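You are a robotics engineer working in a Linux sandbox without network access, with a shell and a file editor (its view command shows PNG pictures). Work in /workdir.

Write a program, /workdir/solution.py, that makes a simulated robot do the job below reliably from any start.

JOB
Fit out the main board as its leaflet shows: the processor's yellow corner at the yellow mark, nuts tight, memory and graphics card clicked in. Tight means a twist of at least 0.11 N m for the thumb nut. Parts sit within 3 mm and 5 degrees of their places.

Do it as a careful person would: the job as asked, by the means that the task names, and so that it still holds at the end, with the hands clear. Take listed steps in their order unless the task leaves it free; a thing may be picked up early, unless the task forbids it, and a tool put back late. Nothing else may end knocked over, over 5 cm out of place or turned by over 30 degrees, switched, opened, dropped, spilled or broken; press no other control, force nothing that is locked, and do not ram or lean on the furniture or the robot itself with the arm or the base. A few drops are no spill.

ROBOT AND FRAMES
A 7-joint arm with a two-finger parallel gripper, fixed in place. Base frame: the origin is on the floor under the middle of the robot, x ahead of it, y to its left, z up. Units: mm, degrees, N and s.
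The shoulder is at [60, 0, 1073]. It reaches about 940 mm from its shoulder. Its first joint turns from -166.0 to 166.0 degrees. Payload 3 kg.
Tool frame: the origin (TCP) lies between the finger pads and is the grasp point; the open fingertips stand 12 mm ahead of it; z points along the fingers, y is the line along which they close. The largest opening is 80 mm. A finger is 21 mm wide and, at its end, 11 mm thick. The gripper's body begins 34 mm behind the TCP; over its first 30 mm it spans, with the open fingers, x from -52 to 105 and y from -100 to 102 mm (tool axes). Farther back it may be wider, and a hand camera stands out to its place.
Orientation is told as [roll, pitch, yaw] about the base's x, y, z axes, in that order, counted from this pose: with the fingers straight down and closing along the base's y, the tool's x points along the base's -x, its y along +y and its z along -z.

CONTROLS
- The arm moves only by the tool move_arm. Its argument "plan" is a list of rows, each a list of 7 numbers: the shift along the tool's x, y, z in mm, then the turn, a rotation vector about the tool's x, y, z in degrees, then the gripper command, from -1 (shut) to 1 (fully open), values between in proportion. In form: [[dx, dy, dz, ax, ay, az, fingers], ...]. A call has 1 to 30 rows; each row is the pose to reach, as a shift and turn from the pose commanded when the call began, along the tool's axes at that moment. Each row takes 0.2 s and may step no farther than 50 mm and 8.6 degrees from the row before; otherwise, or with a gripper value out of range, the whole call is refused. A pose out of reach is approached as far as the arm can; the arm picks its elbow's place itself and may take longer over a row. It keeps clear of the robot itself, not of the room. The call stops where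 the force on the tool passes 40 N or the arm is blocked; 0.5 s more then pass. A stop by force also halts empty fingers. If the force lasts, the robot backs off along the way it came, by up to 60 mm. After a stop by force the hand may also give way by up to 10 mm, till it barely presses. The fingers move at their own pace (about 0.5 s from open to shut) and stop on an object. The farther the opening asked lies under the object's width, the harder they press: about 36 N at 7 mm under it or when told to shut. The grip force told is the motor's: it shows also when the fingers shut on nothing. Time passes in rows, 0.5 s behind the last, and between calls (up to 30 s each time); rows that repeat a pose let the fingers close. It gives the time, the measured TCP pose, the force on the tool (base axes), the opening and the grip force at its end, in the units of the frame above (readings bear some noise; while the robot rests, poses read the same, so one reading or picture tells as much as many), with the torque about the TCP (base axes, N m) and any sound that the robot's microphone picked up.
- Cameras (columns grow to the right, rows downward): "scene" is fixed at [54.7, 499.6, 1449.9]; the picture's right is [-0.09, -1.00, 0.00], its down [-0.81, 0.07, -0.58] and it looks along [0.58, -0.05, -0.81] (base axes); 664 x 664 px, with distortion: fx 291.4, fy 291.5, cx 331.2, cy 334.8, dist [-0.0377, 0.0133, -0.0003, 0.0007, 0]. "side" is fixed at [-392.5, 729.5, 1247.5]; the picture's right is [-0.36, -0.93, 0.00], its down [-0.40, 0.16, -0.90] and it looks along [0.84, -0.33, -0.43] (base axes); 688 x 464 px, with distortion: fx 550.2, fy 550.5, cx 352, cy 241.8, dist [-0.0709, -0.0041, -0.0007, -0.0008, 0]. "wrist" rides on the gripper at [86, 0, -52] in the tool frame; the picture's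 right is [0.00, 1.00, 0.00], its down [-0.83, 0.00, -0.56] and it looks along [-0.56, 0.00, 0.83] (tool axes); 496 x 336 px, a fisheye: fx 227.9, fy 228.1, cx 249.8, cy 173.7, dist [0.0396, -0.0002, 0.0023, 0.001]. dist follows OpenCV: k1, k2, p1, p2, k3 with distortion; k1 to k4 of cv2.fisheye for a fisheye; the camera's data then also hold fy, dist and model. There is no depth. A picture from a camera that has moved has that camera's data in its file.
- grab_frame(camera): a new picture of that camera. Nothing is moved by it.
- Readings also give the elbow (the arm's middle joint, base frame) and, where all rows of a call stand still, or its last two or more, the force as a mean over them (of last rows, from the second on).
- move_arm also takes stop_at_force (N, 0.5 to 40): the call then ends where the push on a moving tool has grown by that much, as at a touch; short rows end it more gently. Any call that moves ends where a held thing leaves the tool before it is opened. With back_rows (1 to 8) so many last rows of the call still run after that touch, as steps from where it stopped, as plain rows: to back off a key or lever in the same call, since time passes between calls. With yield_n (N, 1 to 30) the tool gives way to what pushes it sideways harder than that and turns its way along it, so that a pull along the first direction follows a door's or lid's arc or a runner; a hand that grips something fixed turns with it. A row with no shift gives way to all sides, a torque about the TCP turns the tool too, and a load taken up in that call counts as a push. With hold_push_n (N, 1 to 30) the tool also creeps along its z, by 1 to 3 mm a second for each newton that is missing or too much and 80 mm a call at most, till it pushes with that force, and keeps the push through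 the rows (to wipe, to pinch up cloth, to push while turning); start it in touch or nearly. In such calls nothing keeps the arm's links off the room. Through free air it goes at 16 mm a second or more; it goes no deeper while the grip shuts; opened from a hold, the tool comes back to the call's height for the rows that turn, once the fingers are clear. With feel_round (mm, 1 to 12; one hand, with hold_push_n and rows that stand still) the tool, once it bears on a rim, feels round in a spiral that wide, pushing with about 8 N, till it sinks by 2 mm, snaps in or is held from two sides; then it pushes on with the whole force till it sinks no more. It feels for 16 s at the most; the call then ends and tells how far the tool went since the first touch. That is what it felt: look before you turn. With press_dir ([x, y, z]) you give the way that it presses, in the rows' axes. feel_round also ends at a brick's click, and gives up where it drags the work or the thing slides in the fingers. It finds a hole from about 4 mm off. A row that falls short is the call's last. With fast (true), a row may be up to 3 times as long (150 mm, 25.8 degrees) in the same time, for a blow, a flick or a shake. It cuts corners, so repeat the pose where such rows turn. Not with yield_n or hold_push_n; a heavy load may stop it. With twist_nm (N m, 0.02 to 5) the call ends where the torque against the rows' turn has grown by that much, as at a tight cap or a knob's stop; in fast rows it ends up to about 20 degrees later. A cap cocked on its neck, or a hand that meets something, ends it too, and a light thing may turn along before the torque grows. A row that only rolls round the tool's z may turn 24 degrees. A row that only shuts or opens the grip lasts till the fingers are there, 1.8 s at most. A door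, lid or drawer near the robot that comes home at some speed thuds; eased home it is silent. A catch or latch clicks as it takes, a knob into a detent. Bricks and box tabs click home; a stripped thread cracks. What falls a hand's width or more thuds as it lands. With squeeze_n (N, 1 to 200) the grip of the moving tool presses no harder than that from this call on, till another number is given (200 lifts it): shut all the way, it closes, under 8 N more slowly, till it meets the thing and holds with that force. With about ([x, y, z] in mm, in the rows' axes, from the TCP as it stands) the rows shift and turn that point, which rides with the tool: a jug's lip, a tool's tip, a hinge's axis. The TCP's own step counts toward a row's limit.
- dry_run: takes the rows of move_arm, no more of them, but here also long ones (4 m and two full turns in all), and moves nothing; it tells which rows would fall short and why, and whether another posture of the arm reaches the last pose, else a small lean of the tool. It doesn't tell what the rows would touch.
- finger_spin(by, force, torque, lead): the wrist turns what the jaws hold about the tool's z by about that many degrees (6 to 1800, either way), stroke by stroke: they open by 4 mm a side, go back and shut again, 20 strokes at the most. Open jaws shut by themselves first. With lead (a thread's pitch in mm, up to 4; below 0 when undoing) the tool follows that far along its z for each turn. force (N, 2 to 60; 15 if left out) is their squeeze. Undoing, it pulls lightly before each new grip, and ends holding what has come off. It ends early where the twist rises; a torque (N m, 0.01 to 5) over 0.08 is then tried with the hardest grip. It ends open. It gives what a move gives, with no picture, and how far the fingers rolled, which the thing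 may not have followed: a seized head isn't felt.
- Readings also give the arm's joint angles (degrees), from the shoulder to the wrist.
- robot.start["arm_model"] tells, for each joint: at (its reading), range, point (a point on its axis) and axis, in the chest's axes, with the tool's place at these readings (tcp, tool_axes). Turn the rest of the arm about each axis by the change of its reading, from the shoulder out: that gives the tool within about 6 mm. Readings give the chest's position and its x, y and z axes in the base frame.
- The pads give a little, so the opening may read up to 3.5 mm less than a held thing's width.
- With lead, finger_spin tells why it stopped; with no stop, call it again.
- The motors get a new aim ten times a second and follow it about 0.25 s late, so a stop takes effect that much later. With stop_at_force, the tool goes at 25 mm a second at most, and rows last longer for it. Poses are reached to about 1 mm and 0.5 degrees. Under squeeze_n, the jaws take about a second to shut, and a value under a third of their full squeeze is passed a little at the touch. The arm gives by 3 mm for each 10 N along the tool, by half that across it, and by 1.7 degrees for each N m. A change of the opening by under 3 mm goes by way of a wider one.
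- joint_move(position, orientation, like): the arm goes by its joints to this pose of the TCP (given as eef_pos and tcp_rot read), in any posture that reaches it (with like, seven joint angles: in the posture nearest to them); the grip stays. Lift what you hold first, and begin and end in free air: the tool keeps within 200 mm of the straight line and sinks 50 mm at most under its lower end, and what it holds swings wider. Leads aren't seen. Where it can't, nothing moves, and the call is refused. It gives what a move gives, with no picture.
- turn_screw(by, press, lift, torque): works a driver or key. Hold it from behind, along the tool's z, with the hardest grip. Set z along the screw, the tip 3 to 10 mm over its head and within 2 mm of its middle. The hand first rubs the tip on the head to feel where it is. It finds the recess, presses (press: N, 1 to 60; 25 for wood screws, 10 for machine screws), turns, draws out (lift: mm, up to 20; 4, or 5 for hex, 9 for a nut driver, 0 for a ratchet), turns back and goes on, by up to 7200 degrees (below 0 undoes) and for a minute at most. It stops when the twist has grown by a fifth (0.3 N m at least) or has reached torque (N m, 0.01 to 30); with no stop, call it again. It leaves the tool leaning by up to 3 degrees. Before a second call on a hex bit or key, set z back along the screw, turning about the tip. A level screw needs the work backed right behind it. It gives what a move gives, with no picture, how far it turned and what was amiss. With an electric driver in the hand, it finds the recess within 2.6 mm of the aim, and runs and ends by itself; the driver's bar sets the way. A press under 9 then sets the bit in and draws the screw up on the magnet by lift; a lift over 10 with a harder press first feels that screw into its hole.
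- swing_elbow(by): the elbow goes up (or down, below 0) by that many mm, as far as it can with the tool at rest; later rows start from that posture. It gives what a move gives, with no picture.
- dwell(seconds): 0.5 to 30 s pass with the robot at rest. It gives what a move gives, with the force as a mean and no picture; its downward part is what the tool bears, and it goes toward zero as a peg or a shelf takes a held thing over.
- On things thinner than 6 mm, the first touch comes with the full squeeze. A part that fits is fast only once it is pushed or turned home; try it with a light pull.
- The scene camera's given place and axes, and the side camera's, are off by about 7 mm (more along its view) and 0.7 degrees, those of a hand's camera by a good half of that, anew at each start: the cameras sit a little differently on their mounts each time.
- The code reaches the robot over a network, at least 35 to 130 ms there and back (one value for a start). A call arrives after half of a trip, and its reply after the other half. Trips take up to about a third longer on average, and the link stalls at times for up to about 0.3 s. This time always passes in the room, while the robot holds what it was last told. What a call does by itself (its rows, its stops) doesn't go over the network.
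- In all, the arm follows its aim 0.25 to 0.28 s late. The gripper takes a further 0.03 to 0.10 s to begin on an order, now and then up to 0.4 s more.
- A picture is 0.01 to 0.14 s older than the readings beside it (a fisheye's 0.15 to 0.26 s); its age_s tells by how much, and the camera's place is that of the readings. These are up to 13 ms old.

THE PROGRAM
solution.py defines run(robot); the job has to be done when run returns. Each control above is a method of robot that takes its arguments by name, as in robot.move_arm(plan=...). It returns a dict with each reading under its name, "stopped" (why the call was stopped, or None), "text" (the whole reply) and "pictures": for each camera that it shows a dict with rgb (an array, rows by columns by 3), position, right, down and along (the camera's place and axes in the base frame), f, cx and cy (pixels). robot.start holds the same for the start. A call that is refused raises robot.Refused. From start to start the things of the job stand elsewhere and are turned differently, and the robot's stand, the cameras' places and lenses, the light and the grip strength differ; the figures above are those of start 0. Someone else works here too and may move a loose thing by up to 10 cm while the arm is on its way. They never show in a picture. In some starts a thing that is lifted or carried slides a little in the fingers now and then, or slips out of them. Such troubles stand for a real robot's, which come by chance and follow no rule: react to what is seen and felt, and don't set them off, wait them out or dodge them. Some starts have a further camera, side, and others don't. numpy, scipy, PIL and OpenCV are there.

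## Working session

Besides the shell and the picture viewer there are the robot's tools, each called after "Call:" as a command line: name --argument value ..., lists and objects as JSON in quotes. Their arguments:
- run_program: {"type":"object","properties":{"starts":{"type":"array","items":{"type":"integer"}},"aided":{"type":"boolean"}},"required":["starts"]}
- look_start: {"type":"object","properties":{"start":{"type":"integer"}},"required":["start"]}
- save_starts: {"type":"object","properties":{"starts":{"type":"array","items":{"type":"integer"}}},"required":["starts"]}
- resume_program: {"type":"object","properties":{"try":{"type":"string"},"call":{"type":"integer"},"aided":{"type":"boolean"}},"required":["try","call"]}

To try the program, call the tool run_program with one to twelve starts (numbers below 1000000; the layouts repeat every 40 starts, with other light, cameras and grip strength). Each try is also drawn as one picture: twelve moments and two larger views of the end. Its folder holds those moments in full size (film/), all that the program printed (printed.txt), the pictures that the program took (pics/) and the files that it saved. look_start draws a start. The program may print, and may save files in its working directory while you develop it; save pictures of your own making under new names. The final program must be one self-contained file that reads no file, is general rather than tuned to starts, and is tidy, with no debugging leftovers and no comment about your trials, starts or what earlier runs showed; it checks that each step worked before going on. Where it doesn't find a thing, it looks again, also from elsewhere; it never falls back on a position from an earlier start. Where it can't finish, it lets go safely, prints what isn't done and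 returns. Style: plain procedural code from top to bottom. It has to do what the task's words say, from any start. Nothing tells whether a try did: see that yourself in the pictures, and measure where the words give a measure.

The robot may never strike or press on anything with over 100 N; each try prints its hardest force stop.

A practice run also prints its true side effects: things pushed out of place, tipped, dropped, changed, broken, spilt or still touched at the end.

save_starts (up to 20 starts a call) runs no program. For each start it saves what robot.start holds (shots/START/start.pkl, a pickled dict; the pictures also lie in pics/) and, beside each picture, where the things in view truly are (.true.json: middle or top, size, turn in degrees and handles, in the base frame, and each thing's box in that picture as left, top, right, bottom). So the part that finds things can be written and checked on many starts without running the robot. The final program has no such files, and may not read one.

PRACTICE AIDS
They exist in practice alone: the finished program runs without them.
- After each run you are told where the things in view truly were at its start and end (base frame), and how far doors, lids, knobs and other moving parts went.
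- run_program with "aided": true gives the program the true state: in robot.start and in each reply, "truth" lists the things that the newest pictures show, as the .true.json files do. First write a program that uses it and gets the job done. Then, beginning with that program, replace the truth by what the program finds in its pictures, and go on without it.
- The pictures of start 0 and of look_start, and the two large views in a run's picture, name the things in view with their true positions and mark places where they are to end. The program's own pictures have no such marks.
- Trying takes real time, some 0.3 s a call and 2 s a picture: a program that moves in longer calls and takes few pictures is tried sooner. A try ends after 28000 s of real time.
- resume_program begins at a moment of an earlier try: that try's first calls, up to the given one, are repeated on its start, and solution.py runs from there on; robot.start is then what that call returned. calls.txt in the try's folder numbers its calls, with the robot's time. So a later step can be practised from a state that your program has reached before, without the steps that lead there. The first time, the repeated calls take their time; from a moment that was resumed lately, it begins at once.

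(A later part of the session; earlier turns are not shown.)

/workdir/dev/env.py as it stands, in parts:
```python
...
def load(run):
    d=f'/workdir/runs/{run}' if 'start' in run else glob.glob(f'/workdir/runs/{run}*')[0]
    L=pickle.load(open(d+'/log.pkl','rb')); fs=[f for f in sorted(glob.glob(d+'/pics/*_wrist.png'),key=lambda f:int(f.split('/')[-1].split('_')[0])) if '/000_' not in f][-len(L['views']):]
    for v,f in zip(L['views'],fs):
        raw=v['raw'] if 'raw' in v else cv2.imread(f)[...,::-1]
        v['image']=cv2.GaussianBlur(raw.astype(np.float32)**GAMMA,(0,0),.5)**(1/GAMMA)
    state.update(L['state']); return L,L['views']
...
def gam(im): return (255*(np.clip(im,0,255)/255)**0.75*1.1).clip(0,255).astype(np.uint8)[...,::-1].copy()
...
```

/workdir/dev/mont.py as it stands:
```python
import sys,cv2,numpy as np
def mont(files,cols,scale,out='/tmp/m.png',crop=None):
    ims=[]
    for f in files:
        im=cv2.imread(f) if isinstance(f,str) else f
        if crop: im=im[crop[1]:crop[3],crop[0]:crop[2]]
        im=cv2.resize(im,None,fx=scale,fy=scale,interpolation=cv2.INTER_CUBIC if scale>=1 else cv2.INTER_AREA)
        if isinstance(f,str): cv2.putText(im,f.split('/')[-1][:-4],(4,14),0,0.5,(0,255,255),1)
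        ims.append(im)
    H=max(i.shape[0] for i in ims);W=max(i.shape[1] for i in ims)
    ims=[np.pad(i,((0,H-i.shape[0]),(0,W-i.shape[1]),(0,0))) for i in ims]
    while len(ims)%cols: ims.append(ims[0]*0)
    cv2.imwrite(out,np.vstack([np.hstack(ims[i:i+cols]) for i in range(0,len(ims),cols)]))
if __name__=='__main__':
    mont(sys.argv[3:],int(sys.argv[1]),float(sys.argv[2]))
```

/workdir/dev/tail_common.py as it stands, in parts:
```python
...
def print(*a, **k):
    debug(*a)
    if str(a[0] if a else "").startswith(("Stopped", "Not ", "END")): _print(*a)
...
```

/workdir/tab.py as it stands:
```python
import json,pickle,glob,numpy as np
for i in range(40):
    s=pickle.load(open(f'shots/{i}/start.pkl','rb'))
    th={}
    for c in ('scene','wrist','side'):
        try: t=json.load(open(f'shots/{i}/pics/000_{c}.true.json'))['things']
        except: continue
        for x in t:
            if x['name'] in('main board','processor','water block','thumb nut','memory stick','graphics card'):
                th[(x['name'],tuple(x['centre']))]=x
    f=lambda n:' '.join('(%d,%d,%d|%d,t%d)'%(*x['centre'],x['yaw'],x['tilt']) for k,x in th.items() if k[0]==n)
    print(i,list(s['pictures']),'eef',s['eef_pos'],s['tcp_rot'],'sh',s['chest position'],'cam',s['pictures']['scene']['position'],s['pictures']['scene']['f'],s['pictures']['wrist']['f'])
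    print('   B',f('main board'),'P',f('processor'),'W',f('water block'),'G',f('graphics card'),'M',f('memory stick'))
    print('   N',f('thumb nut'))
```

```bash
cd /workdir; cat dev/env.py; cat dev/t_flat.py; python3 tab.py 2>/dev/null | head -60; ls runs
```

```text
import sys,pickle,time,glob,warnings; sys.path.insert(0,'/workdir/dev'); warnings.simplefilter('ignore')
for f in sorted(glob.glob('/workdir/src/*.py')): exec(compile(open(f).read(),f,'exec'))
from mont import mont
debug=brief=print
def D(T): return '(%.2f %.2f %.2f | %.2f %.2f %.2f)' % (*T[:3, 3], *turn_of(T))
state.update(loose=[],fitted=[],held=None,met=[],empty=[],placed=None)
from lib import grid
np.set_printoptions(suppress=True,precision=2,linewidth=200)
def load(run):
    d=f'/workdir/runs/{run}' if 'start' in run else glob.glob(f'/workdir/runs/{run}*')[0]
    L=pickle.load(open(d+'/log.pkl','rb')); fs=[f for f in sorted(glob.glob(d+'/pics/*_wrist.png'),key=lambda f:int(f.split('/')[-1].split('_')[0])) if '/000_' not in f][-len(L['views']):]
    for v,f in zip(L['views'],fs):
        raw=v['raw'] if 'raw' in v else cv2.imread(f)[...,::-1]
        v['image']=cv2.GaussianBlur(raw.astype(np.float32)**GAMMA,(0,0),.5)**(1/GAMMA)
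    state.update(L['state']); return L,L['views']
def P(T): return "(%.2f %.2f %.2f | yaw %.2f tilt %.2f)" % (*T[:3, 3], yaw_of(T), tilt_of(T))
def gam(im): return (255*(np.clip(im,0,255)/255)**0.75*1.1).clip(0,255).astype(np.uint8)[...,::-1].copy()
def ortho(vs,T,hx,hy,res,step=10):
    X,Y=np.meshgrid(np.arange(-hx,hx+1e-6,res),np.arange(hy,-hy-1e-6,-res))
    Q=carry(T,np.stack([X,Y,0*X],-1))
    A=np.array([np.where(in_sight(v,Q)[...,None],colours_at(v,project(v,Q)),np.nan) for v in vs])
    return grid(gam(np.nan_to_num(np.nanmedian(A,axis=0))),hx,hy,res,step)
def overlay(v,items,scale=3,pad=25,full=False):
    im=cv2.resize(gam(v['image']),None,fx=scale,fy=scale,interpolation=cv2.INTER_CUBIC); allp=[]
    for o,T in items:
        eye=carry(inverse(T),camera_of(v)[:3,3]); r=o(eye) if callable(o) else o
        r=r[(unit(eye-r[:,:3])*r[:,9:12]).sum(1)>.12]; r=r[in_sight(v,carry(T,r[:,:3]))]
        u=(project(v,carry(T,r[:,:3]))+.5)*scale-.5; allp.append(u)
        for q in u: cv2.circle(im,tuple(int(round(x*8)) for x in q),9,(255,0,255),-1,cv2.LINE_AA,3)
    u=np.vstack(allp) if allp else []
    if len(u) and not full:
        a=np.maximum(u.min(0)-pad*scale,0).astype(int); b=(u.max(0)+pad*scale).astype(int); im=im[a[1]:b[1],a[0]:b[0]]
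    return im
def refine(build,par,T,vs,slack,reach=(4,3,2,2,2),fixed=(),pslack=2.0,quiet=False):
    """joint fit of shape parameters (dict) and pose"""
    from scipy.optimize import least_squares
    keys=[k for k in par if k not in fixed]; fr=np.flatnonzero(slack)
    for rr in reach:
        ms=[];eyes=[]
        for v in vs:
            eye=carry(inverse(T),camera_of(v)[:3,3]); o=build(par); o=o(eye) if callable(o) else o
            ms.append(match_edges(v,np.c_[o,np.arange(len(o))],T,rr)); eyes.append(eye)
        w=np.concatenate([m['weight'] for m in ms]); n0=[len(o)]
        def f(x):
            d=np.zeros(6); d[fr]=x[:len(fr)]; p=dict(par); p.update({k:par[k]+x[len(fr)+i] for i,k in enumerate(keys)})
            o=build(p); mm=[dict(m,rows=(o(e) if callable(o) else o)[m['rows'][:,15].astype(int)]) for m,e in zip(ms,eyes)]
            return misses(vs,mm,T@frame(d[:3],d[3:]),state['mount']),p,T@frame(d[:3],d[3:])
        n=len(fr)+len(keys); r=f(np.zeros(n))[0]
        def col(e):
            try: return (f(e*.002)[0]-r)/.002
            except IndexError: return -(f(-e*.002)[0]-r)/.002
        J=np.array([col(e) for e in np.eye(n)]).T; s=np.zeros(n)
        for sc in rr*np.array([.6,.4,.25,.2,.2]):
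            t=w/(1+((r+J@s)/sc)**2)**2; H=J.T@(J*t[:,None])+np.diag(np.r_[1/np.array(slack,float)[fr]**2,np.full(len(keys),pslack**-2)]); s=-np.linalg.solve(H,J.T@(t*r))
        par={**par,**{k:par[k]+s[len(fr)+i] for i,k in enumerate(keys)}}; d=np.zeros(6); d[fr]=s[:len(fr)]; T=T@frame(d[:3],d[3:])
    sd=np.sqrt(np.diag(np.linalg.inv(H)))*.5; e=r+J@s
    if not quiet: print(P(T),'share %.2f'%np.mean(w*np.exp(-.5*(e/.7)**2)),' '.join(f'{k}={par[k]:.2f}({sd[len(fr)+i]:.2f})' for i,k in enumerate(keys)))
    return par,T
def big(v,p,r=70,s=4):
    u=project(v,np.array([p]))[0].astype(int); im=np.pad(gam(v['image']),((3*r,3*r),(3*r,3*r),(0,0))); u+=2*r
    return cv2.resize(im[u[1]:u[1]+2*r,u[0]:u[0]+2*r],None,fx=s,fy=s,interpolation=cv2.INTER_CUBIC)

def at(v): state.update(mount=v['mount'],board=v['board'],holder=v.get('holder'),held=v.get('held'),fitted=v.get('fitted',[]),tool=v['tool']); return v
def joint(build,par,groups,reach=(4,3,2,2,2),fixed=(),pslack=2.0):
    """groups: dicts with views,T,slack(,T0 prior centre); shared shape parameters"""
    keys=[k for k in par if k not in fixed]; nk=len(keys)
    for rr in reach:
        o0=build(par); os_=[build({**par,k:par[k]+.002}) for k in keys]; data=[]
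        for g in groups:
            state['mount']=g['views'][0]['mount']; vs=g['views']; T=g['T']; g.setdefault('T0',T); g.setdefault('acc',np.zeros(6))
            eyes=[carry(inverse(T),camera_of(v)[:3,3]) for v in vs]
            tab=lambda o,e:(o(e) if callable(o) else o)
            ms=[match_edges(v,np.c_[tab(o0,e),np.arange(len(tab(o0,e)))],T,rr) for v,e in zip(vs,eyes)]
            w=np.concatenate([m['weight'] for m in ms]); r=misses(vs,ms,T,state['mount'])
            Jp=np.array([(misses(vs,ms,T@frame(d[:3],d[3:]),state['mount'])-r)/.002 for d in np.eye(6)*.002]).T
            Jk=np.zeros((len(r),nk))
            for i,o in enumerate(os_):
                ts=[tab(o,e) for e in eyes]
                if all(len(t)==len(tab(o0,e)) for t,e in zip(ts,eyes)): Jk[:,i]=(misses(vs,[dict(m,rows=t[m['rows'][:,15].astype(int)]) for m,t in zip(ms,ts)],T,state['mount'])-r)/.002
            data.append((w,r,Jp,Jk))
        n=nk+6*len(groups); s=np.zeros(n)
        for sc in rr*np.array([.6,.4,.25,.2,.2]):
            H=np.zeros((n,n)); b=np.zeros(n); H[range(nk),range(nk)]=pslack**-2
            for j,(g,(w,r,Jp,Jk)) in enumerate(zip(groups,data)):
                ix=np.r_[:nk,nk+6*j:nk+6*j+6]; J=np.c_[Jk,Jp]; e=r+J@s[ix]; t=w/(1+(e/sc)**2)**2
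                H[np.ix_(ix,ix)]+=J.T@(J*t[:,None]); b[ix]+=J.T@(t*r); pr=1/np.array(g['slack'],float)**2
                H[ix[nk:],ix[nk:]]+=pr; b[ix[nk:]]+=pr*g['acc']; g['share']=np.mean(w*np.exp(-.5*(e/.7)**2))
            s=-np.linalg.solve(H,b)
        par={**par,**{k:par[k]+s[i] for i,k in enumerate(keys)}}
        for j,g in enumerate(groups): d=s[nk+6*j:nk+6*j+6]; g['T']=g['T']@frame(d[:3],d[3:]); g['acc']=g['acc']+d
    sd=np.sqrt(np.diag(np.linalg.inv(H)))*.5
    print(' '.join(f'{k}={par[k]:.2f}({sd[i]:.2f})' for i,k in enumerate(keys)))
    return par

STEPS = STEPS[6:]
_survey = survey
def survey(needed=("memory stick", "graphics card"), first=()): _survey(needed, first)
def trial(robot):
    robot = Counted(robot); begin(robot); home = state["tool"]
    debug("cwd", os.getcwd())
    calibrate(); survey()
    persist(take, *STEPS[0])
    k = int(abs(robot.start["eef_pos"][0] * 10)) % 3
    spot = [state["holder"] @ shift(10, -50, 23), state["holder"] @ shift(60, -40, 23) @ spin(z=50), state["board"] @ shift(-20, -10, 50) @ spin(z=20)][k]
    spot = min([spot, spot @ spin(z=180)], key=lambda s: awkwardness(s @ inverse(state["held"]["pose"])))
    debug("DROP", k)
    travel(spot @ spin(y=12) @ inverse(state["held"]["pose"]))
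    set_fingers(80)
    go(raised(state["aim"], 60), step=10, rest=3)
    state["opening"] = 0; set_fingers(0)
    recover()
    for kind, place in STEPS:
        debug("=====", kind)
        persist(install, kind, place)
    persist(return_holder)
    travel(home)
0 ['scene', 'wrist', 'side'] eef [436.4, 212.2, 1060.1] [0.0, 0.0, 0.0] sh [0.2, 0.1, 1072.9] cam [  54.7  499.6 1449.9] 291.4 227.9
   B (537,375,765|55,t0) P (334,490,760|-45,t0) W (438,598,766|124,t8) G (459,701,805|-45,t0) M (304,684,769|-45,t2) (339,648,769|-45,t2)
   N (249,601,762|-124,t0) (129,627,753|-144,t0) (226,521,753|-116,t0) (247,476,753|-78,t0)
1 ['scene', 'wrist', 'side'] eef [217.4, 369.8, 1088.9] [0.0, 0.0, 0.0] sh [-0.1, 0.0, 1073.0] cam [  53.5  648.3 1449.5] 352.7 227.9
   B (525,299,765|-58,t0) P (306,414,760|-46,t0) W (383,448,762|44,t4) G (362,563,789|47,t58) M (281,607,769|-46,t2) (315,572,769|-46,t6)
   N (55,562,753|110,t0) (92,538,753|-68,t0) (238,374,753|-33,t0) (212,401,753|25,t180)
2 ['scene', 'wrist', 'side'] eef [413.3, 142.5, 1060.7] [0.0, 0.0, 0.0] sh [0.0, -0.0, 1073.1] cam [  54.7  646.4 1291. ] 315.9 227.9
   B (664,430,765|144,t0) P (449,531,760|-46,t0) W (525,624,767|-46,t0) G (579,739,805|-46,t0) M (423,725,769|-46,t2) (457,688,769|-46,t2)
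   N (379,639,762|49,t0) (264,662,753|49,t0) (427,615,762|-71,t0) (362,509,753|-120,t180)
3 ['scene', 'wrist', 'side'] eef [347.6, 414.5, 1070.8] [0.0, 0.0, 0.0] sh [0.2, 0.0, 1073.0] cam [  54.6  499.7 1289.8] 252.9 227.9
   B (525,453,765|113,t0) P (228,525,760|-45,t0) W (322,605,766|-87,t9) G (353,737,805|-45,t0) M (198,719,769|-45,t2) (233,684,769|-45,t2)
   N (164,779,753|-48,t0) (76,667,753|-36,t0) (150,549,762|-167,t0) (186,556,762|-45,t0)
4 ['scene', 'wrist', 'side'] eef [282.0, 404.2, 1053.9] [0.0, 0.0, 0.0] sh [-0.0, -0.0, 1073.0] cam [ 222.5  646.4 1289.8] 316.5 227.9
   B (629,423,765|6,t0) P (341,491,760|-48,t0) W (453,588,766|143,t9) G (477,695,805|-48,t0) M (321,685,769|-48,t2) (354,648,769|-48,t2)
   N (172,535,753|28,t0) (220,616,762|-131,t0) (329,571,762|178,t0) (264,464,753|-165,t0)
5 ['scene', 'wrist', 'side'] eef [455.0, 298.5, 1044.4] [0.0, 0.0, 0.0] sh [0.2, -0.0, 1072.9] cam [  53.9  648.  1449.7] 317.5 227.9
   B (580,494,765|53,t0) P (293,569,760|-45,t0) W (405,617,762|150,t3) G (418,780,805|-45,t0) M (262,763,769|-45,t2) (297,728,769|-45,t2)
   N (148,677,762|105,t0) (183,774,753|-31,t0) (292,641,762|-23,t0) (218,594,762|140,t0)
6 ['scene', 'wrist', 'side'] eef [-13.4, 375.1, 1071.7] [0.0, 0.0, 0.0] sh [0.2, 0.0, 1073.0] cam [ 398.   646.7 1449.4] 285.5 227.9
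   B (627,443,765|43,t0) P (280,549,760|-49,t0) W (433,573,758|141,t10) G (421,750,805|-49,t0) M (265,744,769|-49,t2) (297,706,769|-49,t2)
   N (185,624,762|128,t0) (195,527,753|-157,t0) (260,629,762|-141,t0) (304,649,762|160,t0)
7 ['scene', 'wrist', 'side'] eef [169.7, 439.7, 1095.3] [0.0, 0.0, 0.0] sh [0.2, -0.0, 1073.1] cam [ 222.2  646.2 1447.3] 305.9 227.9
   B (666,351,765|-72,t0) P (417,462,760|-41,t0) W (525,535,762|136,t4) G (528,681,805|-41,t0) M (374,653,769|-41,t2) (411,620,769|-41,t2)
   N (215,570,753|-94,t0) (242,646,753|-27,t0) (328,540,762|-176,t0) (379,531,762|-119,t0)
8 ['scene', 'wrist', 'side'] eef [503.8, 240.9, 1016.7] [0.0, 0.0, 0.0] sh [0.2, 0.1, 1072.8] cam [ 225.4  646.  1291.7] 317.1 227.9
   B (734,-28,765|91,t0) P (613,189,760|-92,t0) W (733,200,767|-92,t0) G (852,242,805|-92,t0) M (734,343,769|-92,t2) (732,293,769|-92,t2)
   N (708,412,753|-90,t0) (590,293,762|167,t0) (610,251,762|134,t0) (663,261,762|-54,t0)
9 ['scene', 'wrist', 'side'] eef [506.8, 232.1, 1008.3] [0.0, 0.0, 0.0] sh [0.1, 0.1, 1073.0] cam [  54.4  500.3 1289.7] 269.7 227.9
   B (511,386,765|-67,t0) P (220,485,760|-46,t0) W (338,563,764|-57,t8) G (348,694,805|-46,t0) M (193,679,769|-46,t2) (227,643,769|-46,t2)
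   N (88,566,762|-154,t0) (46,589,753|-176,t0) (139,553,762|115,t0) (178,517,762|-46,t0)
10 ['scene', 'wrist', 'side'] eef [210.1, 334.4, 1083.6] [0.0, 0.0, 0.0] sh [0.1, -0.1, 1073.0] cam [  54.5  648.  1450. ] 307.3 227.9
   B (706,397,765|-35,t0) P (422,448,760|-44,t0) W (521,528,766|147,t9) G (544,661,805|-44,t0) M (389,642,769|-44,t2) (425,607,769|-44,t2)
   N (236,571,753|126,t0) (248,525,753|-43,t0) (354,547,762|-143,t0) (366,484,762|-54,t0)
11 ['scene', 'wrist', 'side'] eef [418.6, -245.5, 994.9] [0.0, 0.0, 0.0] sh [-0.1, -0.2, 1073.2] cam [ 223.4  643.9 1292.3] 310.6 227.9
   B (687,-174,765|-95,t0) P (533,60,760|-90,t0) W (637,22,762|81,t3) G (771,121,805|-90,t0) M (648,219,769|-90,t2) (648,169,769|-90,t2)
   N (566,270,753|117,t0) (502,280,753|-8,t0) (547,137,762|177,t0) (478,106,753|52,t0)
12 ['scene', 'wrist', 'side'] eef [390.7, 400.7, 1048.1] [0.0, 0.0, 0.0] sh [-0.1, -0.1, 1072.8] cam [  55.8  649.9 1290.8] 291.0 227.9
   B (678,387,765|-48,t0) P (441,455,760|-45,t0) W (499,549,767|121,t0) G (565,666,805|-45,t0) M (410,648,769|-45,t2) (445,613,769|-45,t2)
   N (225,601,753|-19,t0) (281,624,753|43,t0) (345,673,753|171,t0) (415,520,762|-160,t0)
13 ['scene', 'wrist', 'side'] eef [488.9, 243.5, 1030.0] [0.0, 0.0, 0.0] sh [0.0, 0.1, 1073.1] cam [  52.1  646.  1449.7] 308.2 227.9
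   B (675,378,765|-150,t0) P (393,531,760|-48,t0) W (531,554,759|43,t12) G (530,734,805|-48,t0) M (373,726,769|-48,t2) (407,689,769|-48,t2)
   N (253,554,753|-102,t0) (294,594,762|-132,t0) (334,467,753|143,t0) (402,610,762|-142,t0)
14 ['scene', 'wrist', 'side'] eef [434.3, 216.2, 1049.3] [0.0, 0.0, 0.0] sh [0.1, -0.2, 1073.1] cam [  55.2  647.9 1450.7] 313.5 227.9
   B (587,380,765|-105,t0) P (321,479,760|-46,t0) W (441,555,764|119,t7) G (457,679,805|-46,t0) M (292,673,769|-46,t2) (327,637,769|-46,t2)
   N (184,511,753|-145,t0) (258,575,762|-1,t0) (248,419,753|-112,t0) (297,563,762|-114,t0)
15 ['scene', 'wrist', 'side'] eef [156.4, 497.4, 995.3] [0.0, 0.0, 0.0] sh [-0.1, -0.1, 1072.8] cam [ 220.9  646.3 1289.3] 259.2 227.9
   B (703,359,765|-78,t0) P (471,459,760|-44,t0) W (543,556,767|-44,t0) G (592,672,805|-44,t0) M (437,652,769|-44,t2) (472,617,769|-44,t2)
   N (408,543,762|-124,t0) (321,498,753|-174,t180) (410,493,762|84,t0) (378,447,753|13,t0)
16 ['scene', 'wrist', 'side'] eef [271.3, 305.8, 993.8] [0.0, 0.0, 0.0] sh [-0.1, 0.2, 1073.0] cam [  54.1  647.3 1290.1] 333.0 227.9
   B (717,459,765|-119,t0) P (444,517,760|-43,t0) W (550,619,766|137,t10) G (560,734,805|-43,t0) M (405,709,769|-43,t2) (442,676,769|-43,t2)
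   N (307,772,753|125,t0) (325,580,762|37,t0) (416,586,762|-134,t0) (368,511,748|138,t90)
17 ['scene', 'wrist', 'side'] eef [181.0, 446.4, 1039.7] [0.0, 0.0, 0.0] sh [-0.0, -0.0, 1073.0] cam [ 220.8  646.8 1288.6] 309.2 227.9
   B (564,284,765|-35,t0) P (351,417,760|-50,t0) W (433,505,767|-50,t0) G (494,616,805|-50,t0) M (338,612,769|-50,t2) (370,574,769|-50,t2)
   N (267,462,762|41,t0) (221,456,753|-151,t0) (343,315,753|-61,t0) (311,452,762|-50,t0)
18 ['scene', 'wrist', 'side'] eef [185.2, 351.8, 996.3] [0.0, 0.0, 0.0] sh [0.1, 0.1, 1073.0] cam [  52.5  646.4 1449.7] 259.9 227.9
   B (613,318,765|-58,t0) P (405,419,760|-45,t0) W (497,508,767|12,t0) G (530,631,805|-45,t0) M (374,613,769|-45,t2) (410,577,769|-45,t2)
   N (310,629,753|-19,t0) (223,564,753|-144,t0) (272,472,753|161,t0) (362,494,762|-134,t0)
19 ['scene', 'wrist', 'side'] eef [347.1, 439.2, 1031.8] [0.0, 0.0, 0.0] sh [-0.1, -0.1, 1072.8] cam [ 399.5  646.5 1289.2] 319.5 227.9
   B (636,368,765|-45,t0) P (374,438,760|-46,t0) W (479,502,764|8,t7) G (502,647,805|-46,t0) M (346,632,769|-46,t2) (381,596,769|-46,t2)
   N (144,601,753|134,t0) (269,650,753|-83,t0) (304,523,762|7,t0) (321,447,762|129,t0)
003_start0
005_start0
006_start38
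007_start0
008_start0
009_start0
010_start33
011_start33
012_start33
013_start33
014_start33
015_start33
016_start33
017_start33
018_start0
018_start11
018_start26
019_start13
019_start15
019_start16
019_start2
019_start26
019_start35
019_start36
019_start6
020_start11
020_start16
020_start26
020_start3
020_start33
020_start35
020_start4
020_start42
020_start5
020_start6
020_start7
020_start8
021_start3
021_start35
021_start42
021_start5
021_start7
021_start8
022_start11
022_start16
022_start26
022_start33
022_start35
022_start4
022_start42
022_start5
022_start7
022_start8
023_start1
024_start38
```

View /workdir/runs/023_start1/pics/000_wrist.png

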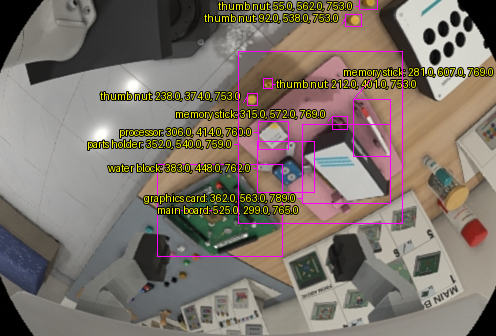

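View /workdir/runs/023_start1/pics/000_scene.png

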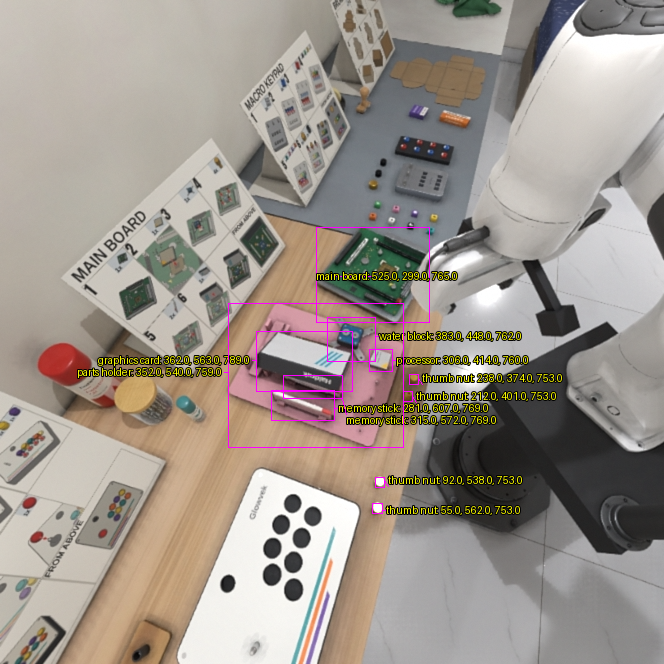

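View /workdir/runs/024_start38/pics/000_scene.png

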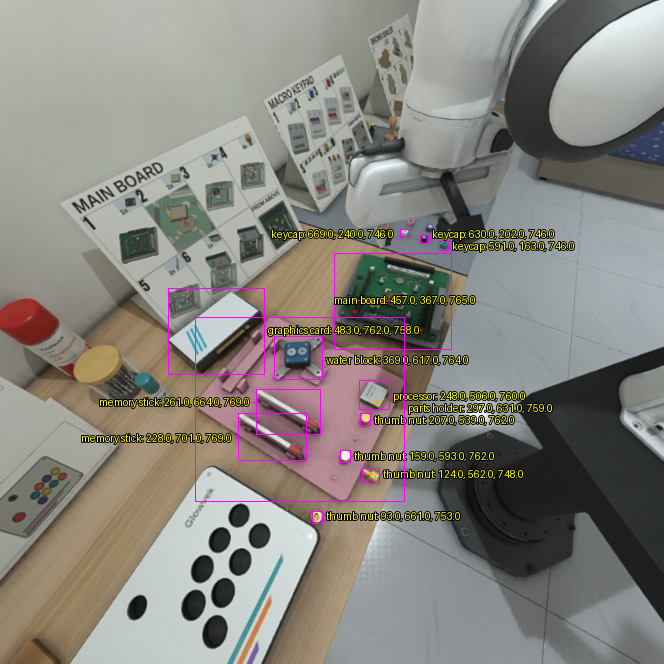

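```bash
cd /workdir; python3 tab.py 2>/dev/null | sed -n 61,130p | grep -v '^   N' | cut -c1-170
```

```text
20 ['scene', 'wrist', 'side'] eef [162.3, 363.3, 1005.1] [0.0, 0.0, 0.0] sh [-0.1, -0.1, 1073.0] cam [ 220.6  646.7 1289.2] 289.4 227.9
   B (482,377,765|-142,t0) P (316,505,760|-46,t0) W (416,608,767|164,t8) G (445,714,805|-46,t0) M (289,699,769|-46,t2) (324,663,769|-46,t2)
21 ['scene', 'wrist', 'side'] eef [421.6, 368.0, 1040.7] [0.0, 0.0, 0.0] sh [0.1, 0.0, 1073.0] cam [  55.1  647.7 1290.7] 264.5 227.9
   B (612,391,765|-49,t0) P (405,490,760|-45,t0) W (496,545,764|124,t8) G (530,701,805|-45,t0) M (374,684,769|-45,t2) (410,648,769|-45,t2)
22 ['scene', 'wrist', 'side'] eef [134.2, 436.5, 1083.0] [0.0, 0.0, 0.0] sh [-0.2, 0.1, 1073.0] cam [  53.2  646.6 1289.8] 265.7 227.9
   B (548,537,765|-134,t0) P (299,566,760|-39,t0) W (346,639,765|-128,t9) G (402,789,805|-39,t0) M (249,756,769|-39,t2) (287,724,769|-39,t2)
23 ['scene', 'wrist', 'side'] eef [438.1, 208.4, 1081.1] [0.0, 0.0, 0.0] sh [-0.1, 0.1, 1072.9] cam [  55.9  648.2 1291.3] 305.1 227.9
   B (682,441,765|43,t0) P (382,457,760|-42,t0) W (465,567,767|-62,t0) G (496,674,805|-42,t0) M (342,649,769|-42,t2) (379,615,769|-42,t2)
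24 ['scene', 'wrist', 'side'] eef [544.8, 67.1, 1016.0] [0.0, 0.0, 0.0] sh [0.1, -0.1, 1073.0] cam [ 223.3  646.2 1290.1] 244.6 227.9
   B (571,282,765|-46,t0) P (299,384,760|-45,t0) W (441,423,759|-164,t10) G (424,595,805|-45,t0) M (268,577,769|-45,t2) (304,542,769|-45,t2)
25 ['scene', 'wrist', 'side'] eef [-41.8, 449.3, 1041.7] [0.0, 0.0, 0.0] sh [-0.1, 0.1, 1073.0] cam [ 397.3  499.8 1448.8] 229.6 227.9
   B (508,414,765|-37,t0) P (249,449,760|-45,t0) W (323,545,767|-45,t0) G (374,661,805|-45,t0) M (218,643,769|-45,t2) (254,608,769|-45,t2)
26 ['scene', 'wrist', 'side'] eef [-27.9, 409.8, 1045.5] [0.0, 0.0, 0.0] sh [-0.1, -0.0, 1073.0] cam [ 398.1  647.3 1449. ] 305.6 227.9
   B (641,488,765|-149,t0) P (370,525,760|-45,t0) W (444,621,767|-45,t0) G (494,737,805|-45,t0) M (339,719,769|-45,t2) (374,684,769|-45,t2)
27 ['scene', 'wrist', 'side'] eef [358.6, 326.7, 1066.3] [0.0, 0.0, 0.0] sh [0.1, -0.0, 1073.0] cam [  54.8  498.8 1290.1] 278.6 227.9
   B (541,309,765|-69,t0) P (334,419,760|-45,t0) W (406,553,766|134,t10) G (459,631,805|-45,t0) M (304,613,769|-45,t2) (339,577,769|-45,t2)
28 ['scene', 'wrist', 'side'] eef [56.7, 511.1, 1075.4] [0.0, 0.0, 0.0] sh [0.1, 0.0, 1073.0] cam [ 222.8 -643.1 1453.3] 317.6 227.9
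   B (723,344,765|57,t0) P (442,443,760|-45,t0) W (561,504,762|-23,t3) G (566,655,805|-45,t0) M (411,637,769|-45,t2) (446,601,769|-45,t2)
29 ['scene', 'wrist', 'side'] eef [50.3, 389.9, 1040.7] [0.0, 0.0, 0.0] sh [0.2, -0.1, 1073.1] cam [ 220.7  645.  1450.2] 282.4 227.9
   B (726,351,765|-172,t0) P (483,450,760|-43,t0) W (526,528,765|-133,t9) G (599,666,805|-43,t0) M (444,642,769|-43,t2) (481,609,769|-43,t2)
30 ['scene', 'wrist', 'side'] eef [419.8, 222.7, 1066.7] [0.0, 0.0, 0.0] sh [0.0, 0.1, 1072.8] cam [  50.2 -492.7 1453. ] 274.7 227.9
   B (655,367,765|119,t0) P (422,475,760|-43,t0) W (492,574,767|-43,t0) G (537,692,805|-43,t0) M (383,667,769|-43,t2) (419,633,769|-43,t2)
31 ['scene', 'wrist', 'side'] eef [189.6, 489.5, 1016.5] [0.0, 0.0, 0.0] sh [0.0, 0.0, 1073.0] cam [ 398.1  498.5 1288.8] 271.2 227.9
   B (556,423,765|-67,t0) P (310,554,760|-37,t0) W (388,651,767|150,t0) G (403,781,805|-37,t0) M (252,741,769|-37,t2) (292,711,769|-37,t2)
32 ['scene', 'wrist', 'side'] eef [-2.5, 485.4, 1086.1] [0.0, 0.0, 0.0] sh [-0.2, 0.1, 1073.1] cam [ 398.   647.4 1449.1] 299.8 227.9
   B (523,359,765|75,t0) P (337,501,760|-44,t0) W (409,597,767|-44,t0) G (458,714,805|-44,t0) M (303,694,769|-44,t2) (338,659,769|-44,t2)
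33 ['scene', 'wrist', 'side'] eef [518.5, 91.2, 1008.8] [0.0, 0.0, 0.0] sh [0.1, 0.0, 1072.9] cam [ 223.8  498.2 1289.5] 245.2 227.9
   B (563,262,765|1,t0) P (308,386,760|-47,t0) W (385,479,767|-47,t0) G (439,593,805|-47,t0) M (283,580,769|-47,t2) (317,544,769|-47,t2)
34 ['scene', 'wrist', 'side'] eef [212.8, 345.8, 1062.2] [0.0, 0.0, 0.0] sh [0.1, 0.1, 1073.0] cam [ 221.3  496.8 1289.2] 242.2 227.9
   B (625,374,765|-50,t0) P (433,488,760|-41,t0) W (554,577,762|-37,t3) G (542,707,805|-41,t0) M (388,678,769|-41,t2) (426,646,769|-41,t2)
35 ['scene', 'wrist', 'side'] eef [415.0, 283.8, 1081.1] [0.0, 0.0, 0.0] sh [0.1, 0.1, 1073.0] cam [  55.   647.7 1290.5] 243.4 227.9
   B (579,548,765|39,t0) P (299,596,760|-45,t0) W (429,674,762|149,t3) G (424,807,805|-45,t0) M (268,790,769|-45,t2) (304,754,769|-45,t2)
36 ['scene', 'wrist', 'side'] eef [179.1, 413.9, 1100.8] [0.0, 0.0, 0.0] sh [0.1, 0.1, 1073.1] cam [ 220.3  647.5 1448.9] 305.9 227.9
   B (680,324,765|47,t0) P (392,523,760|-42,t0) W (502,501,755|109,t6) G (507,739,805|-42,t0) M (353,715,769|-42,t2) (390,681,769|-42,t2)
37 ['scene', 'wrist', 'side'] eef [394.0, 115.6, 1092.6] [0.0, 0.0, 0.0] sh [0.1, -0.2, 1073.0] cam [  54.4  647.2 1450.3] 296.6 227.9
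   B (617,308,765|172,t0) P (354,435,760|-44,t0) W (464,517,765|-83,t7) G (474,649,805|-44,t0) M (319,628,769|-44,t2) (355,593,769|-44,t2)
38 ['scene', 'wrist', 'side'] eef [363.1, 425.9, 1014.4] [0.0, 0.0, 0.0] sh [-0.1, 0.1, 1073.1] cam [  54.4  648.6 1289.3] 312.2 227.9
   B (457,367,765|-127,t0) P (248,506,760|-48,t0) W (369,617,764|-107,t6) G (483,762,758|-56,t90) M (228,701,769|-48,t2) (261,664,769|-48,t2)
39 ['scene', 'wrist', 'side'] eef [384.9, 406.3, 1071.8] [0.0, 0.0, 0.0] sh [0.0, -0.1, 1073.1] cam [  55.6  498.9 1290.8] 305.5 227.9
   B (612,373,765|122,t0) P (334,419,760|-45,t0) W (436,486,764|-50,t8) G (459,631,805|-45,t0) M (304,613,769|-45,t2) (339,577,769|-45,t2)
```

```bash
cd /workdir; for r in 022_start35 022_start8 022_start7 022_start5; do sed -n '/===== graphics/,$p' runs/$r/log.txt | cut -c1-220 | head -40; echo; done; ls -la runs/008_start0 runs/010_start33 | head -40
```

```text
===== graphics card
  #78 t=1499
holder (309.17 688.99 749.00 | yaw -45.44 tilt 0.00) 0.62
drag holder [-45.86 -46.06   0.  ] 30 20
dragged t 1525.0 F [1.56, 1.97, -0.06] M [0.22, 0.04, -0.28] w 29.3 26.7 |  
  #79 t=1531
see graphics card (350.09 723.70 804.74 | yaw -46.45 tilt 0.57) [0.53, 0.94] 
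grasp graphics card 27 (8.00 0.00 36.00 | 180.00 -0.00 0.00) w 37 49 tool (355.34 717.65 840.74 | yaw 133.55 tilt 0.57)
  #80 t=1538
see graphics card (350.13 723.77 804.64 | yaw -46.43 tilt 0.49) [0.87] 
shut t 1552.0 F [-0.1, 0.39, 0.09] M [-0.04, 0.01, 0.03] w 37.0 27.0 |  
  #81 t=1558
slid? 0.69 0.7
held (0.13 0.13 -0.07 | 0.01 0.07 0.08) 0.69
board (1.83 0.44 -0.00 | 0.00 0.00 0.64) 0.77
  #82 t=1569
held (-0.01 0.02 0.03 | -0.03 0.00 -0.04) 0.65
board (-1.34 -0.24 0.00 | 0.00 0.00 -0.45) 0.73
aim (1.22 0.50 14.34 | -0.13 0.01 0.50)
  #83 t=1571
held (-0.00 -0.02 -0.01 | -0.01 -0.00 -0.00) 0.67
board (0.17 0.29 -0.00 | 0.00 0.00 -0.04) 0.72
aim (-0.37 0.08 13.69 | 0.36 0.21 0.04)
down (-0.10 0.10 1.27 | 0.26 0.11 0.04) t 1574.3 F [-0.4, 0.1, -3.7] M [0.04, -0.09, 0.01] w 37.0 27.2 | stopped in row 13: the force on the tool changed by as much  
   heard snap t 1576.4
press (0.01 0.26 -0.24 | 0.16 0.01 0.04) t 1576.4 F [-1.78, -0.62, 8.76] M [-0.04, -0.48, -0.2] w 37.0 27.2 |  {'heard': 'snap'}
press (0.15 0.20 -0.35 | 0.16 -0.09 0.04) t 1578.6 F [-4.02, -3.9, 17.32] M [-0.24, 0.02, 0.04] w 37.0 26.6 |  
  #84 t=1583
board (-0.04 -0.18 -0.01 | 0.00 0.00 0.06) 0.45
fitted? graphics card (-0.22 0.12 -0.09 | -0.02 0.07 0.12) 0.77
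  #85 t=1589
holder (264.38 644.02 748.99 | yaw -46.36 tilt 0.00) 0.6
drag holder [80.4 79.2 -0. ] 30 20
dragged t 1612.8 F [-1.72, -2.14, 1.34] M [-0.13, -0.08, 0.16] w 29.8 27.4 |  
END real 1207 cpu 89 {'grab_frame': (88, 118), 'move_arm': (335, 429), 'finger_spin': (20, 448)} fitted 9

===== graphics card
  #97 t=1678
holder (735.86 245.96 748.99 | yaw -92.04 tilt 0.00) 0.6
drag holder [-54.97   1.89   0.  ] 30 19
dragged t 1704.9 F [2.88, -0.46, 1.2] M [0.41, 0.1, -0.1] w 29.6 34.4 |  
  #98 t=1711
see graphics card (800.59 241.70 805.21 | yaw -92.64 tilt 0.35) [0.95] 
grasp graphics card 25 (8.00 0.00 36.00 | 180.00 -0.00 0.00) w 37 49 tool (800.01 233.68 841.20 | yaw 87.36 tilt 0.35)
  #99 t=1718
see graphics card (800.51 241.76 805.30 | yaw -92.56 tilt 0.43) [0.89] 
shut t 1729.7 F [-0.37, -0.03, 0.12] M [0.01, 0.0, 0.01] w 36.9 33.7 |  
  #100 t=1739
held (0.49 0.16 0.05 | -0.12 -0.02 0.02) 0.74
board (0.56 0.47 -0.00 | 0.00 0.00 -0.08) 0.74
  #101 t=1747
held (-0.00 -0.04 0.01 | 0.02 0.01 0.00) 0.72
board (0.33 0.49 -0.00 | 0.00 0.00 0.15) 0.74
aim (-0.57 -0.44 13.82 | 0.20 0.08 -0.15)
  #102 t=1750
held (-0.00 0.01 -0.00 | -0.01 -0.00 -0.02) 0.72
board (-0.05 -0.30 0.00 | 0.00 0.00 0.03) 0.74
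aim (0.02 0.42 13.72 | 0.19 0.08 -0.16)
down (-0.08 0.13 1.62 | -0.11 0.08 -0.16) t 1753.2 F [-0.2, 0.0, -2.6] M [-0.03, 0.1, 0.01] w 36.9 34.4 | stopped in row 15: the force on the tool changed by as much  
   heard snap t 1755.4
press (-0.38 -0.05 0.12 | -0.11 0.08 -0.26) t 1755.4 F [-4.7, -0.03, 9.34] M [0.16, 0.22, -0.01] w 36.9 34.5 |  {'heard': 'snap'}
press (-0.32 -0.05 0.01 | -0.11 -0.02 -0.26) t 1757.6 F [-7.95, -0.07, 17.15] M [0.31, 0.14, 0.14] w 36.9 33.7 |  
  #103 t=1761
board (-0.12 -0.26 -0.00 | 0.00 0.00 -0.09) 0.36
fitted? graphics card (-0.51 -0.05 0.38 | 0.02 0.25 -0.09) 0.74
  #104 t=1766
holder (682.92 248.57 748.99 | yaw -92.45 tilt 0.00) 0.62
drag holder [53.5 -2.1 -0. ] 30 19
dragged t 1787.4 F [-1.01, -0.51, -1.62] M [0.2, -0.27, 0.02] w 29.9 34.1 |  
END real 1334 cpu 148 {'grab_frame': (107, 140), 'move_arm': (389, 447), 'finger_spin': (19, 482)} fitted 9

===== graphics card
  #82 t=1547
holder (450.84 592.79 748.99 | yaw -41.12 tilt 0.00) 0.69
drag holder [-29.58 -33.91   0.  ] 30 19
dragged t 1577.4 F [1.31, 1.64, 0.28] M [-0.04, 0.11, -0.18] w 29.8 22.8 |  
  #83 t=1584
see graphics card (502.43 647.62 805.40 | yaw -41.69 tilt 0.17) [0.94] 
grasp graphics card 8 (-8.00 0.00 36.00 | 0.00 180.00 0.00) w 37 49 tool (496.41 652.85 841.40 | yaw -41.69 tilt 0.17)
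  #84 t=1588
see graphics card (502.40 647.50 805.61 | yaw -41.78 tilt 0.22) [0.94] 
shut t 1603.9 F [0.13, -0.22, 0.14] M [0.06, -0.13, 0.02] w 36.8 22.9 |  
  #85 t=1611
held (0.10 -0.10 0.06 | -0.05 -0.01 0.05) 0.91
board (0.55 0.26 -0.00 | 0.00 0.00 0.10) 0.76
  #86 t=1621
held (-0.03 0.04 0.01 | -0.01 -0.00 -0.03) 0.87
board (0.19 -0.10 -0.01 | 0.00 0.00 -0.06) 0.82
aim (1.23 -0.38 12.65 | -0.22 -0.09 -0.06)
  #87 t=1625
held (-0.02 -0.02 0.00 | 0.01 -0.01 0.01) 0.88
board (-0.50 0.35 -0.01 | 0.00 0.00 0.04) 0.79
aim (0.45 -0.35 14.14 | 0.27 0.10 -0.11)
  #88 t=1629
held (-0.02 -0.01 0.01 | 0.01 0.02 0.01) 0.84
board (0.33 -0.18 -0.01 | 0.00 0.00 -0.01) 0.78
aim (-0.72 0.05 13.83 | -0.04 0.12 0.30)
  #89 t=1635
held (-0.01 0.02 -0.02 | -0.02 -0.00 -0.00) 0.88
board (0.25 0.07 -0.01 | 0.00 0.00 -0.00) 0.77
aim (-0.55 -0.09 13.85 | -0.02 0.12 -0.20)
down (-0.11 0.80 1.16 | 0.08 0.02 -0.20) t 1639.2 F [-0.4, -1.0, -2.3] M [0.0, -0.08, 0.03] w 36.8 22.7 | stopped in row 15: the force on the tool changed by as much  
   heard snap t 1641.3
press (0.11 0.46 0.15 | 0.18 0.12 -0.20) t 1641.3 F [-4.76, -2.74, 8.83] M [0.18, -0.44, -0.04] w 36.8 22.9 |  {'heard': 'snap'}
press (0.14 0.55 0.15 | 0.18 0.12 -0.20) t 1643.5 F [-8.36, -4.95, 17.35] M [0.12, -0.28, 0.01] w 36.8 23.0 |  
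  #90 t=1647
board (-0.49 -0.15 -0.01 | 0.00 0.00 -0.04) 0.51
fitted? graphics card (0.22 0.27 -0.04 | -0.14 0.25 -0.19) 0.86
  #91 t=1653
holder (423.10 560.41 748.99 | yaw -41.68 tilt 0.00) 0.73
drag holder [28.4 32.2 -0. ] 30 19

===== graphics card
  #72 t=1380
holder (324.38 686.22 749.00 | yaw -45.84 tilt 0.00) 0.53
drag holder [-49.48 -49.51   0.  ] 30 19
dragged t 1404.5 F [0.67, 0.79, 0.25] M [0.19, 0.04, -0.23] w 29.5 22.9 |  
  #73 t=1411
see graphics card (360.54 716.79 804.41 | yaw -46.39 tilt 0.55) [0.96] 
grasp graphics card 27 (8.00 0.00 36.00 | 180.00 -0.00 0.00) w 37 49 tool (365.77 710.81 840.43 | yaw 133.61 tilt 0.55)
  #74 t=1417
see graphics card (360.30 716.50 804.78 | yaw -46.59 tilt 0.71) [0.8] 
shut t 1434.5 F [0.24, 0.15, 0.05] M [-0.03, 0.0, -0.03] w 37.0 22.9 |  
  #75 t=1440
slid? 0.68 0.69
held (0.34 0.28 0.32 | 0.08 -0.29 0.23) 0.68
board (1.84 0.24 -0.00 | 0.00 0.00 0.50) 0.74
  #76 t=1451
held (0.07 0.24 -0.10 | 0.03 -0.02 -0.16) 0.7
board (-1.08 0.54 0.00 | 0.00 0.00 -0.33) 0.74
aim (0.92 -1.19 13.69 | 0.30 -0.04 0.38)
  #77 t=1461
held (0.00 0.08 -0.01 | 0.03 0.01 -0.07) 0.66
board (0.28 -0.27 -0.00 | 0.00 0.00 -0.18) 0.76
aim (-0.42 0.57 13.99 | 0.33 -0.15 0.13)
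  #78 t=1471
held (-0.00 -0.17 0.05 | -0.04 -0.01 0.14) 0.68
board (0.16 -0.12 0.00 | 0.00 0.00 0.01) 0.76
aim (0.26 0.03 14.14 | -0.11 -0.14 -0.33)
down (-0.13 -0.30 1.16 | 0.09 0.06 -0.32) t 1474.9 F [-0.7, 1.4, -3.3] M [0.04, 0.1, 0.01] w 37.0 23.0 | stopped in row 15: the force on the tool changed by as much  
   heard snap t 1477.1
press (-0.33 -0.13 -0.05 | 0.09 -0.04 -0.32) t 1477.1 F [-2.6, -3.95, 9.01] M [-0.21, 0.22, 0.08] w 37.0 23.5 |  {'heard': 'snap'}
press (-0.14 -0.27 -0.18 | -0.01 -0.24 -0.32) t 1479.2 F [-4.8, -6.97, 16.99] M [0.17, 0.07, 0.07] w 37.0 23.1 |  
  #79 t=1483
board (-0.55 -0.35 0.00 | 0.00 0.00 0.09) 0.43
fitted? graphics card (0.01 -0.01 0.25 | 0.16 0.10 -0.23) 0.73
  #80 t=1490
holder (274.57 637.27 749.00 | yaw -46.35 tilt 0.00) 0.59
drag holder [63.  61.3 -0. ] 30 20
dragged t 1515.4 F [0.31, 1.33, -0.73] M [0.25, -0.23, 0.06] w 29.9 23.4 |  
END real 1127 cpu 86 {'grab_frame': (83, 109), 'move_arm': (306, 384), 'finger_spin': (20, 439)} fitted 9

runs/008_start0:
total 12440
drwxr-xr-x  2 agent agent     4096 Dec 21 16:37 .
drwxr-xr-x 57 agent agent     4096 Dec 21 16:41 ..
-rw-r--r--  1 agent agent     2056 Jan  1  1970 calls.txt
-rw-r--r--  1 agent agent  1192259 Jan  1  1970 film.png
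-rw-r--r--  1 agent agent     3792 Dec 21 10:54 printed.txt
-rw-r--r--  1 agent agent 11516211 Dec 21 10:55 shots.pkl
-rw-r--r--  1 agent agent     4418 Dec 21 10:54 solution.py

runs/010_start33:
total 40196
drwxr-xr-x  2 agent agent     4096 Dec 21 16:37 .
drwxr-xr-x 57 agent agent     4096 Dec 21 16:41 ..
-rw-r--r--  1 agent agent     2925 Jan  1  1970 calls.txt
-rw-r--r--  1 agent agent  1086005 Jan  1  1970 film.png
-rw-r--r--  1 agent agent 40023649 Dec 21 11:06 log.pkl
-rw-r--r--  1 agent agent       80 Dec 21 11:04 printed.txt
-rw-r--r--  1 agent agent    25967 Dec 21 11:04 solution.py
```

```bash
cd /workdir; cat > /tmp/a.py <<'E'
exec(open('/workdir/dev/env.py').read())
L=pickle.load(open('runs/010_start33/log.pkl','rb'))
print(L.keys(), [(i,v['tag']) for i,v in enumerate(L['views'])])
print(L['views'][0].keys())
vs=[v for v in L['views'] if 'card' in v['tag']]
ims=[gam(v['raw'].astype(np.float32) if 'raw' in v else v['image']) for v in vs]
mont(ims,3,1.3)
E
python3 /tmp/a.py; cat dev/mont.py; ls runs/006_start38
```

```text
dict_keys(['views', 'T', 'state']) [(0, 'calibrate/find_board/look'), (1, 'run/calibrate/look'), (2, 'run/calibrate/look'), (3, 'run/calibrate/look'), (4, 'run/calibrate/look'), (5, 'mat'), (6, 'mat'), (7, 'mat'), (8, 'cpu'), (9, 'cpu'), (10, 'cpu'), (11, 'cpu'), (12, 'nut'), (13, 'nut'), (14, 'nut'), (15, 'block'), (16, 'block'), (17, 'block'), (18, 'block'), (19, 'block'), (20, 'block'), (21, 'block'), (22, 'mem'), (23, 'mem'), (24, 'mem'), (25, 'mem'), (26, 'mem'), (27, 'mem'), (28, 'mem'), (29, 'card'), (30, 'card'), (31, 'card'), (32, 'card'), (33, 'card'), (34, 'card'), (35, 'card'), (36, 'card'), (37, 'card'), (38, 'card'), (39, 'card')]
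dict_keys(['image', 'told', 'tool', 'width', 'focus', 'middle', 'dist', 'fisheye', 'tag', 'n', 'time', 'mount', 'board'])
import sys,cv2,numpy as np
def mont(files,cols,scale,out='/tmp/m.png',crop=None):
    ims=[]
    for f in files:
        im=cv2.imread(f) if isinstance(f,str) else f
        if crop: im=im[crop[1]:crop[3],crop[0]:crop[2]]
        im=cv2.resize(im,None,fx=scale,fy=scale,interpolation=cv2.INTER_CUBIC if scale>=1 else cv2.INTER_AREA)
        if isinstance(f,str): cv2.putText(im,f.split('/')[-1][:-4],(4,14),0,0.5,(0,255,255),1)
        ims.append(im)
    H=max(i.shape[0] for i in ims);W=max(i.shape[1] for i in ims)
    ims=[np.pad(i,((0,H-i.shape[0]),(0,W-i.shape[1]),(0,0))) for i in ims]
    while len(ims)%cols: ims.append(ims[0]*0)
    cv2.imwrite(out,np.vstack([np.hstack(ims[i:i+cols]) for i in range(0,len(ims),cols)]))
if __name__=='__main__':
    mont(sys.argv[3:],int(sys.argv[1]),float(sys.argv[2]))
calls.txt
film.png
printed.txt
shots.pkl
solution.py
```

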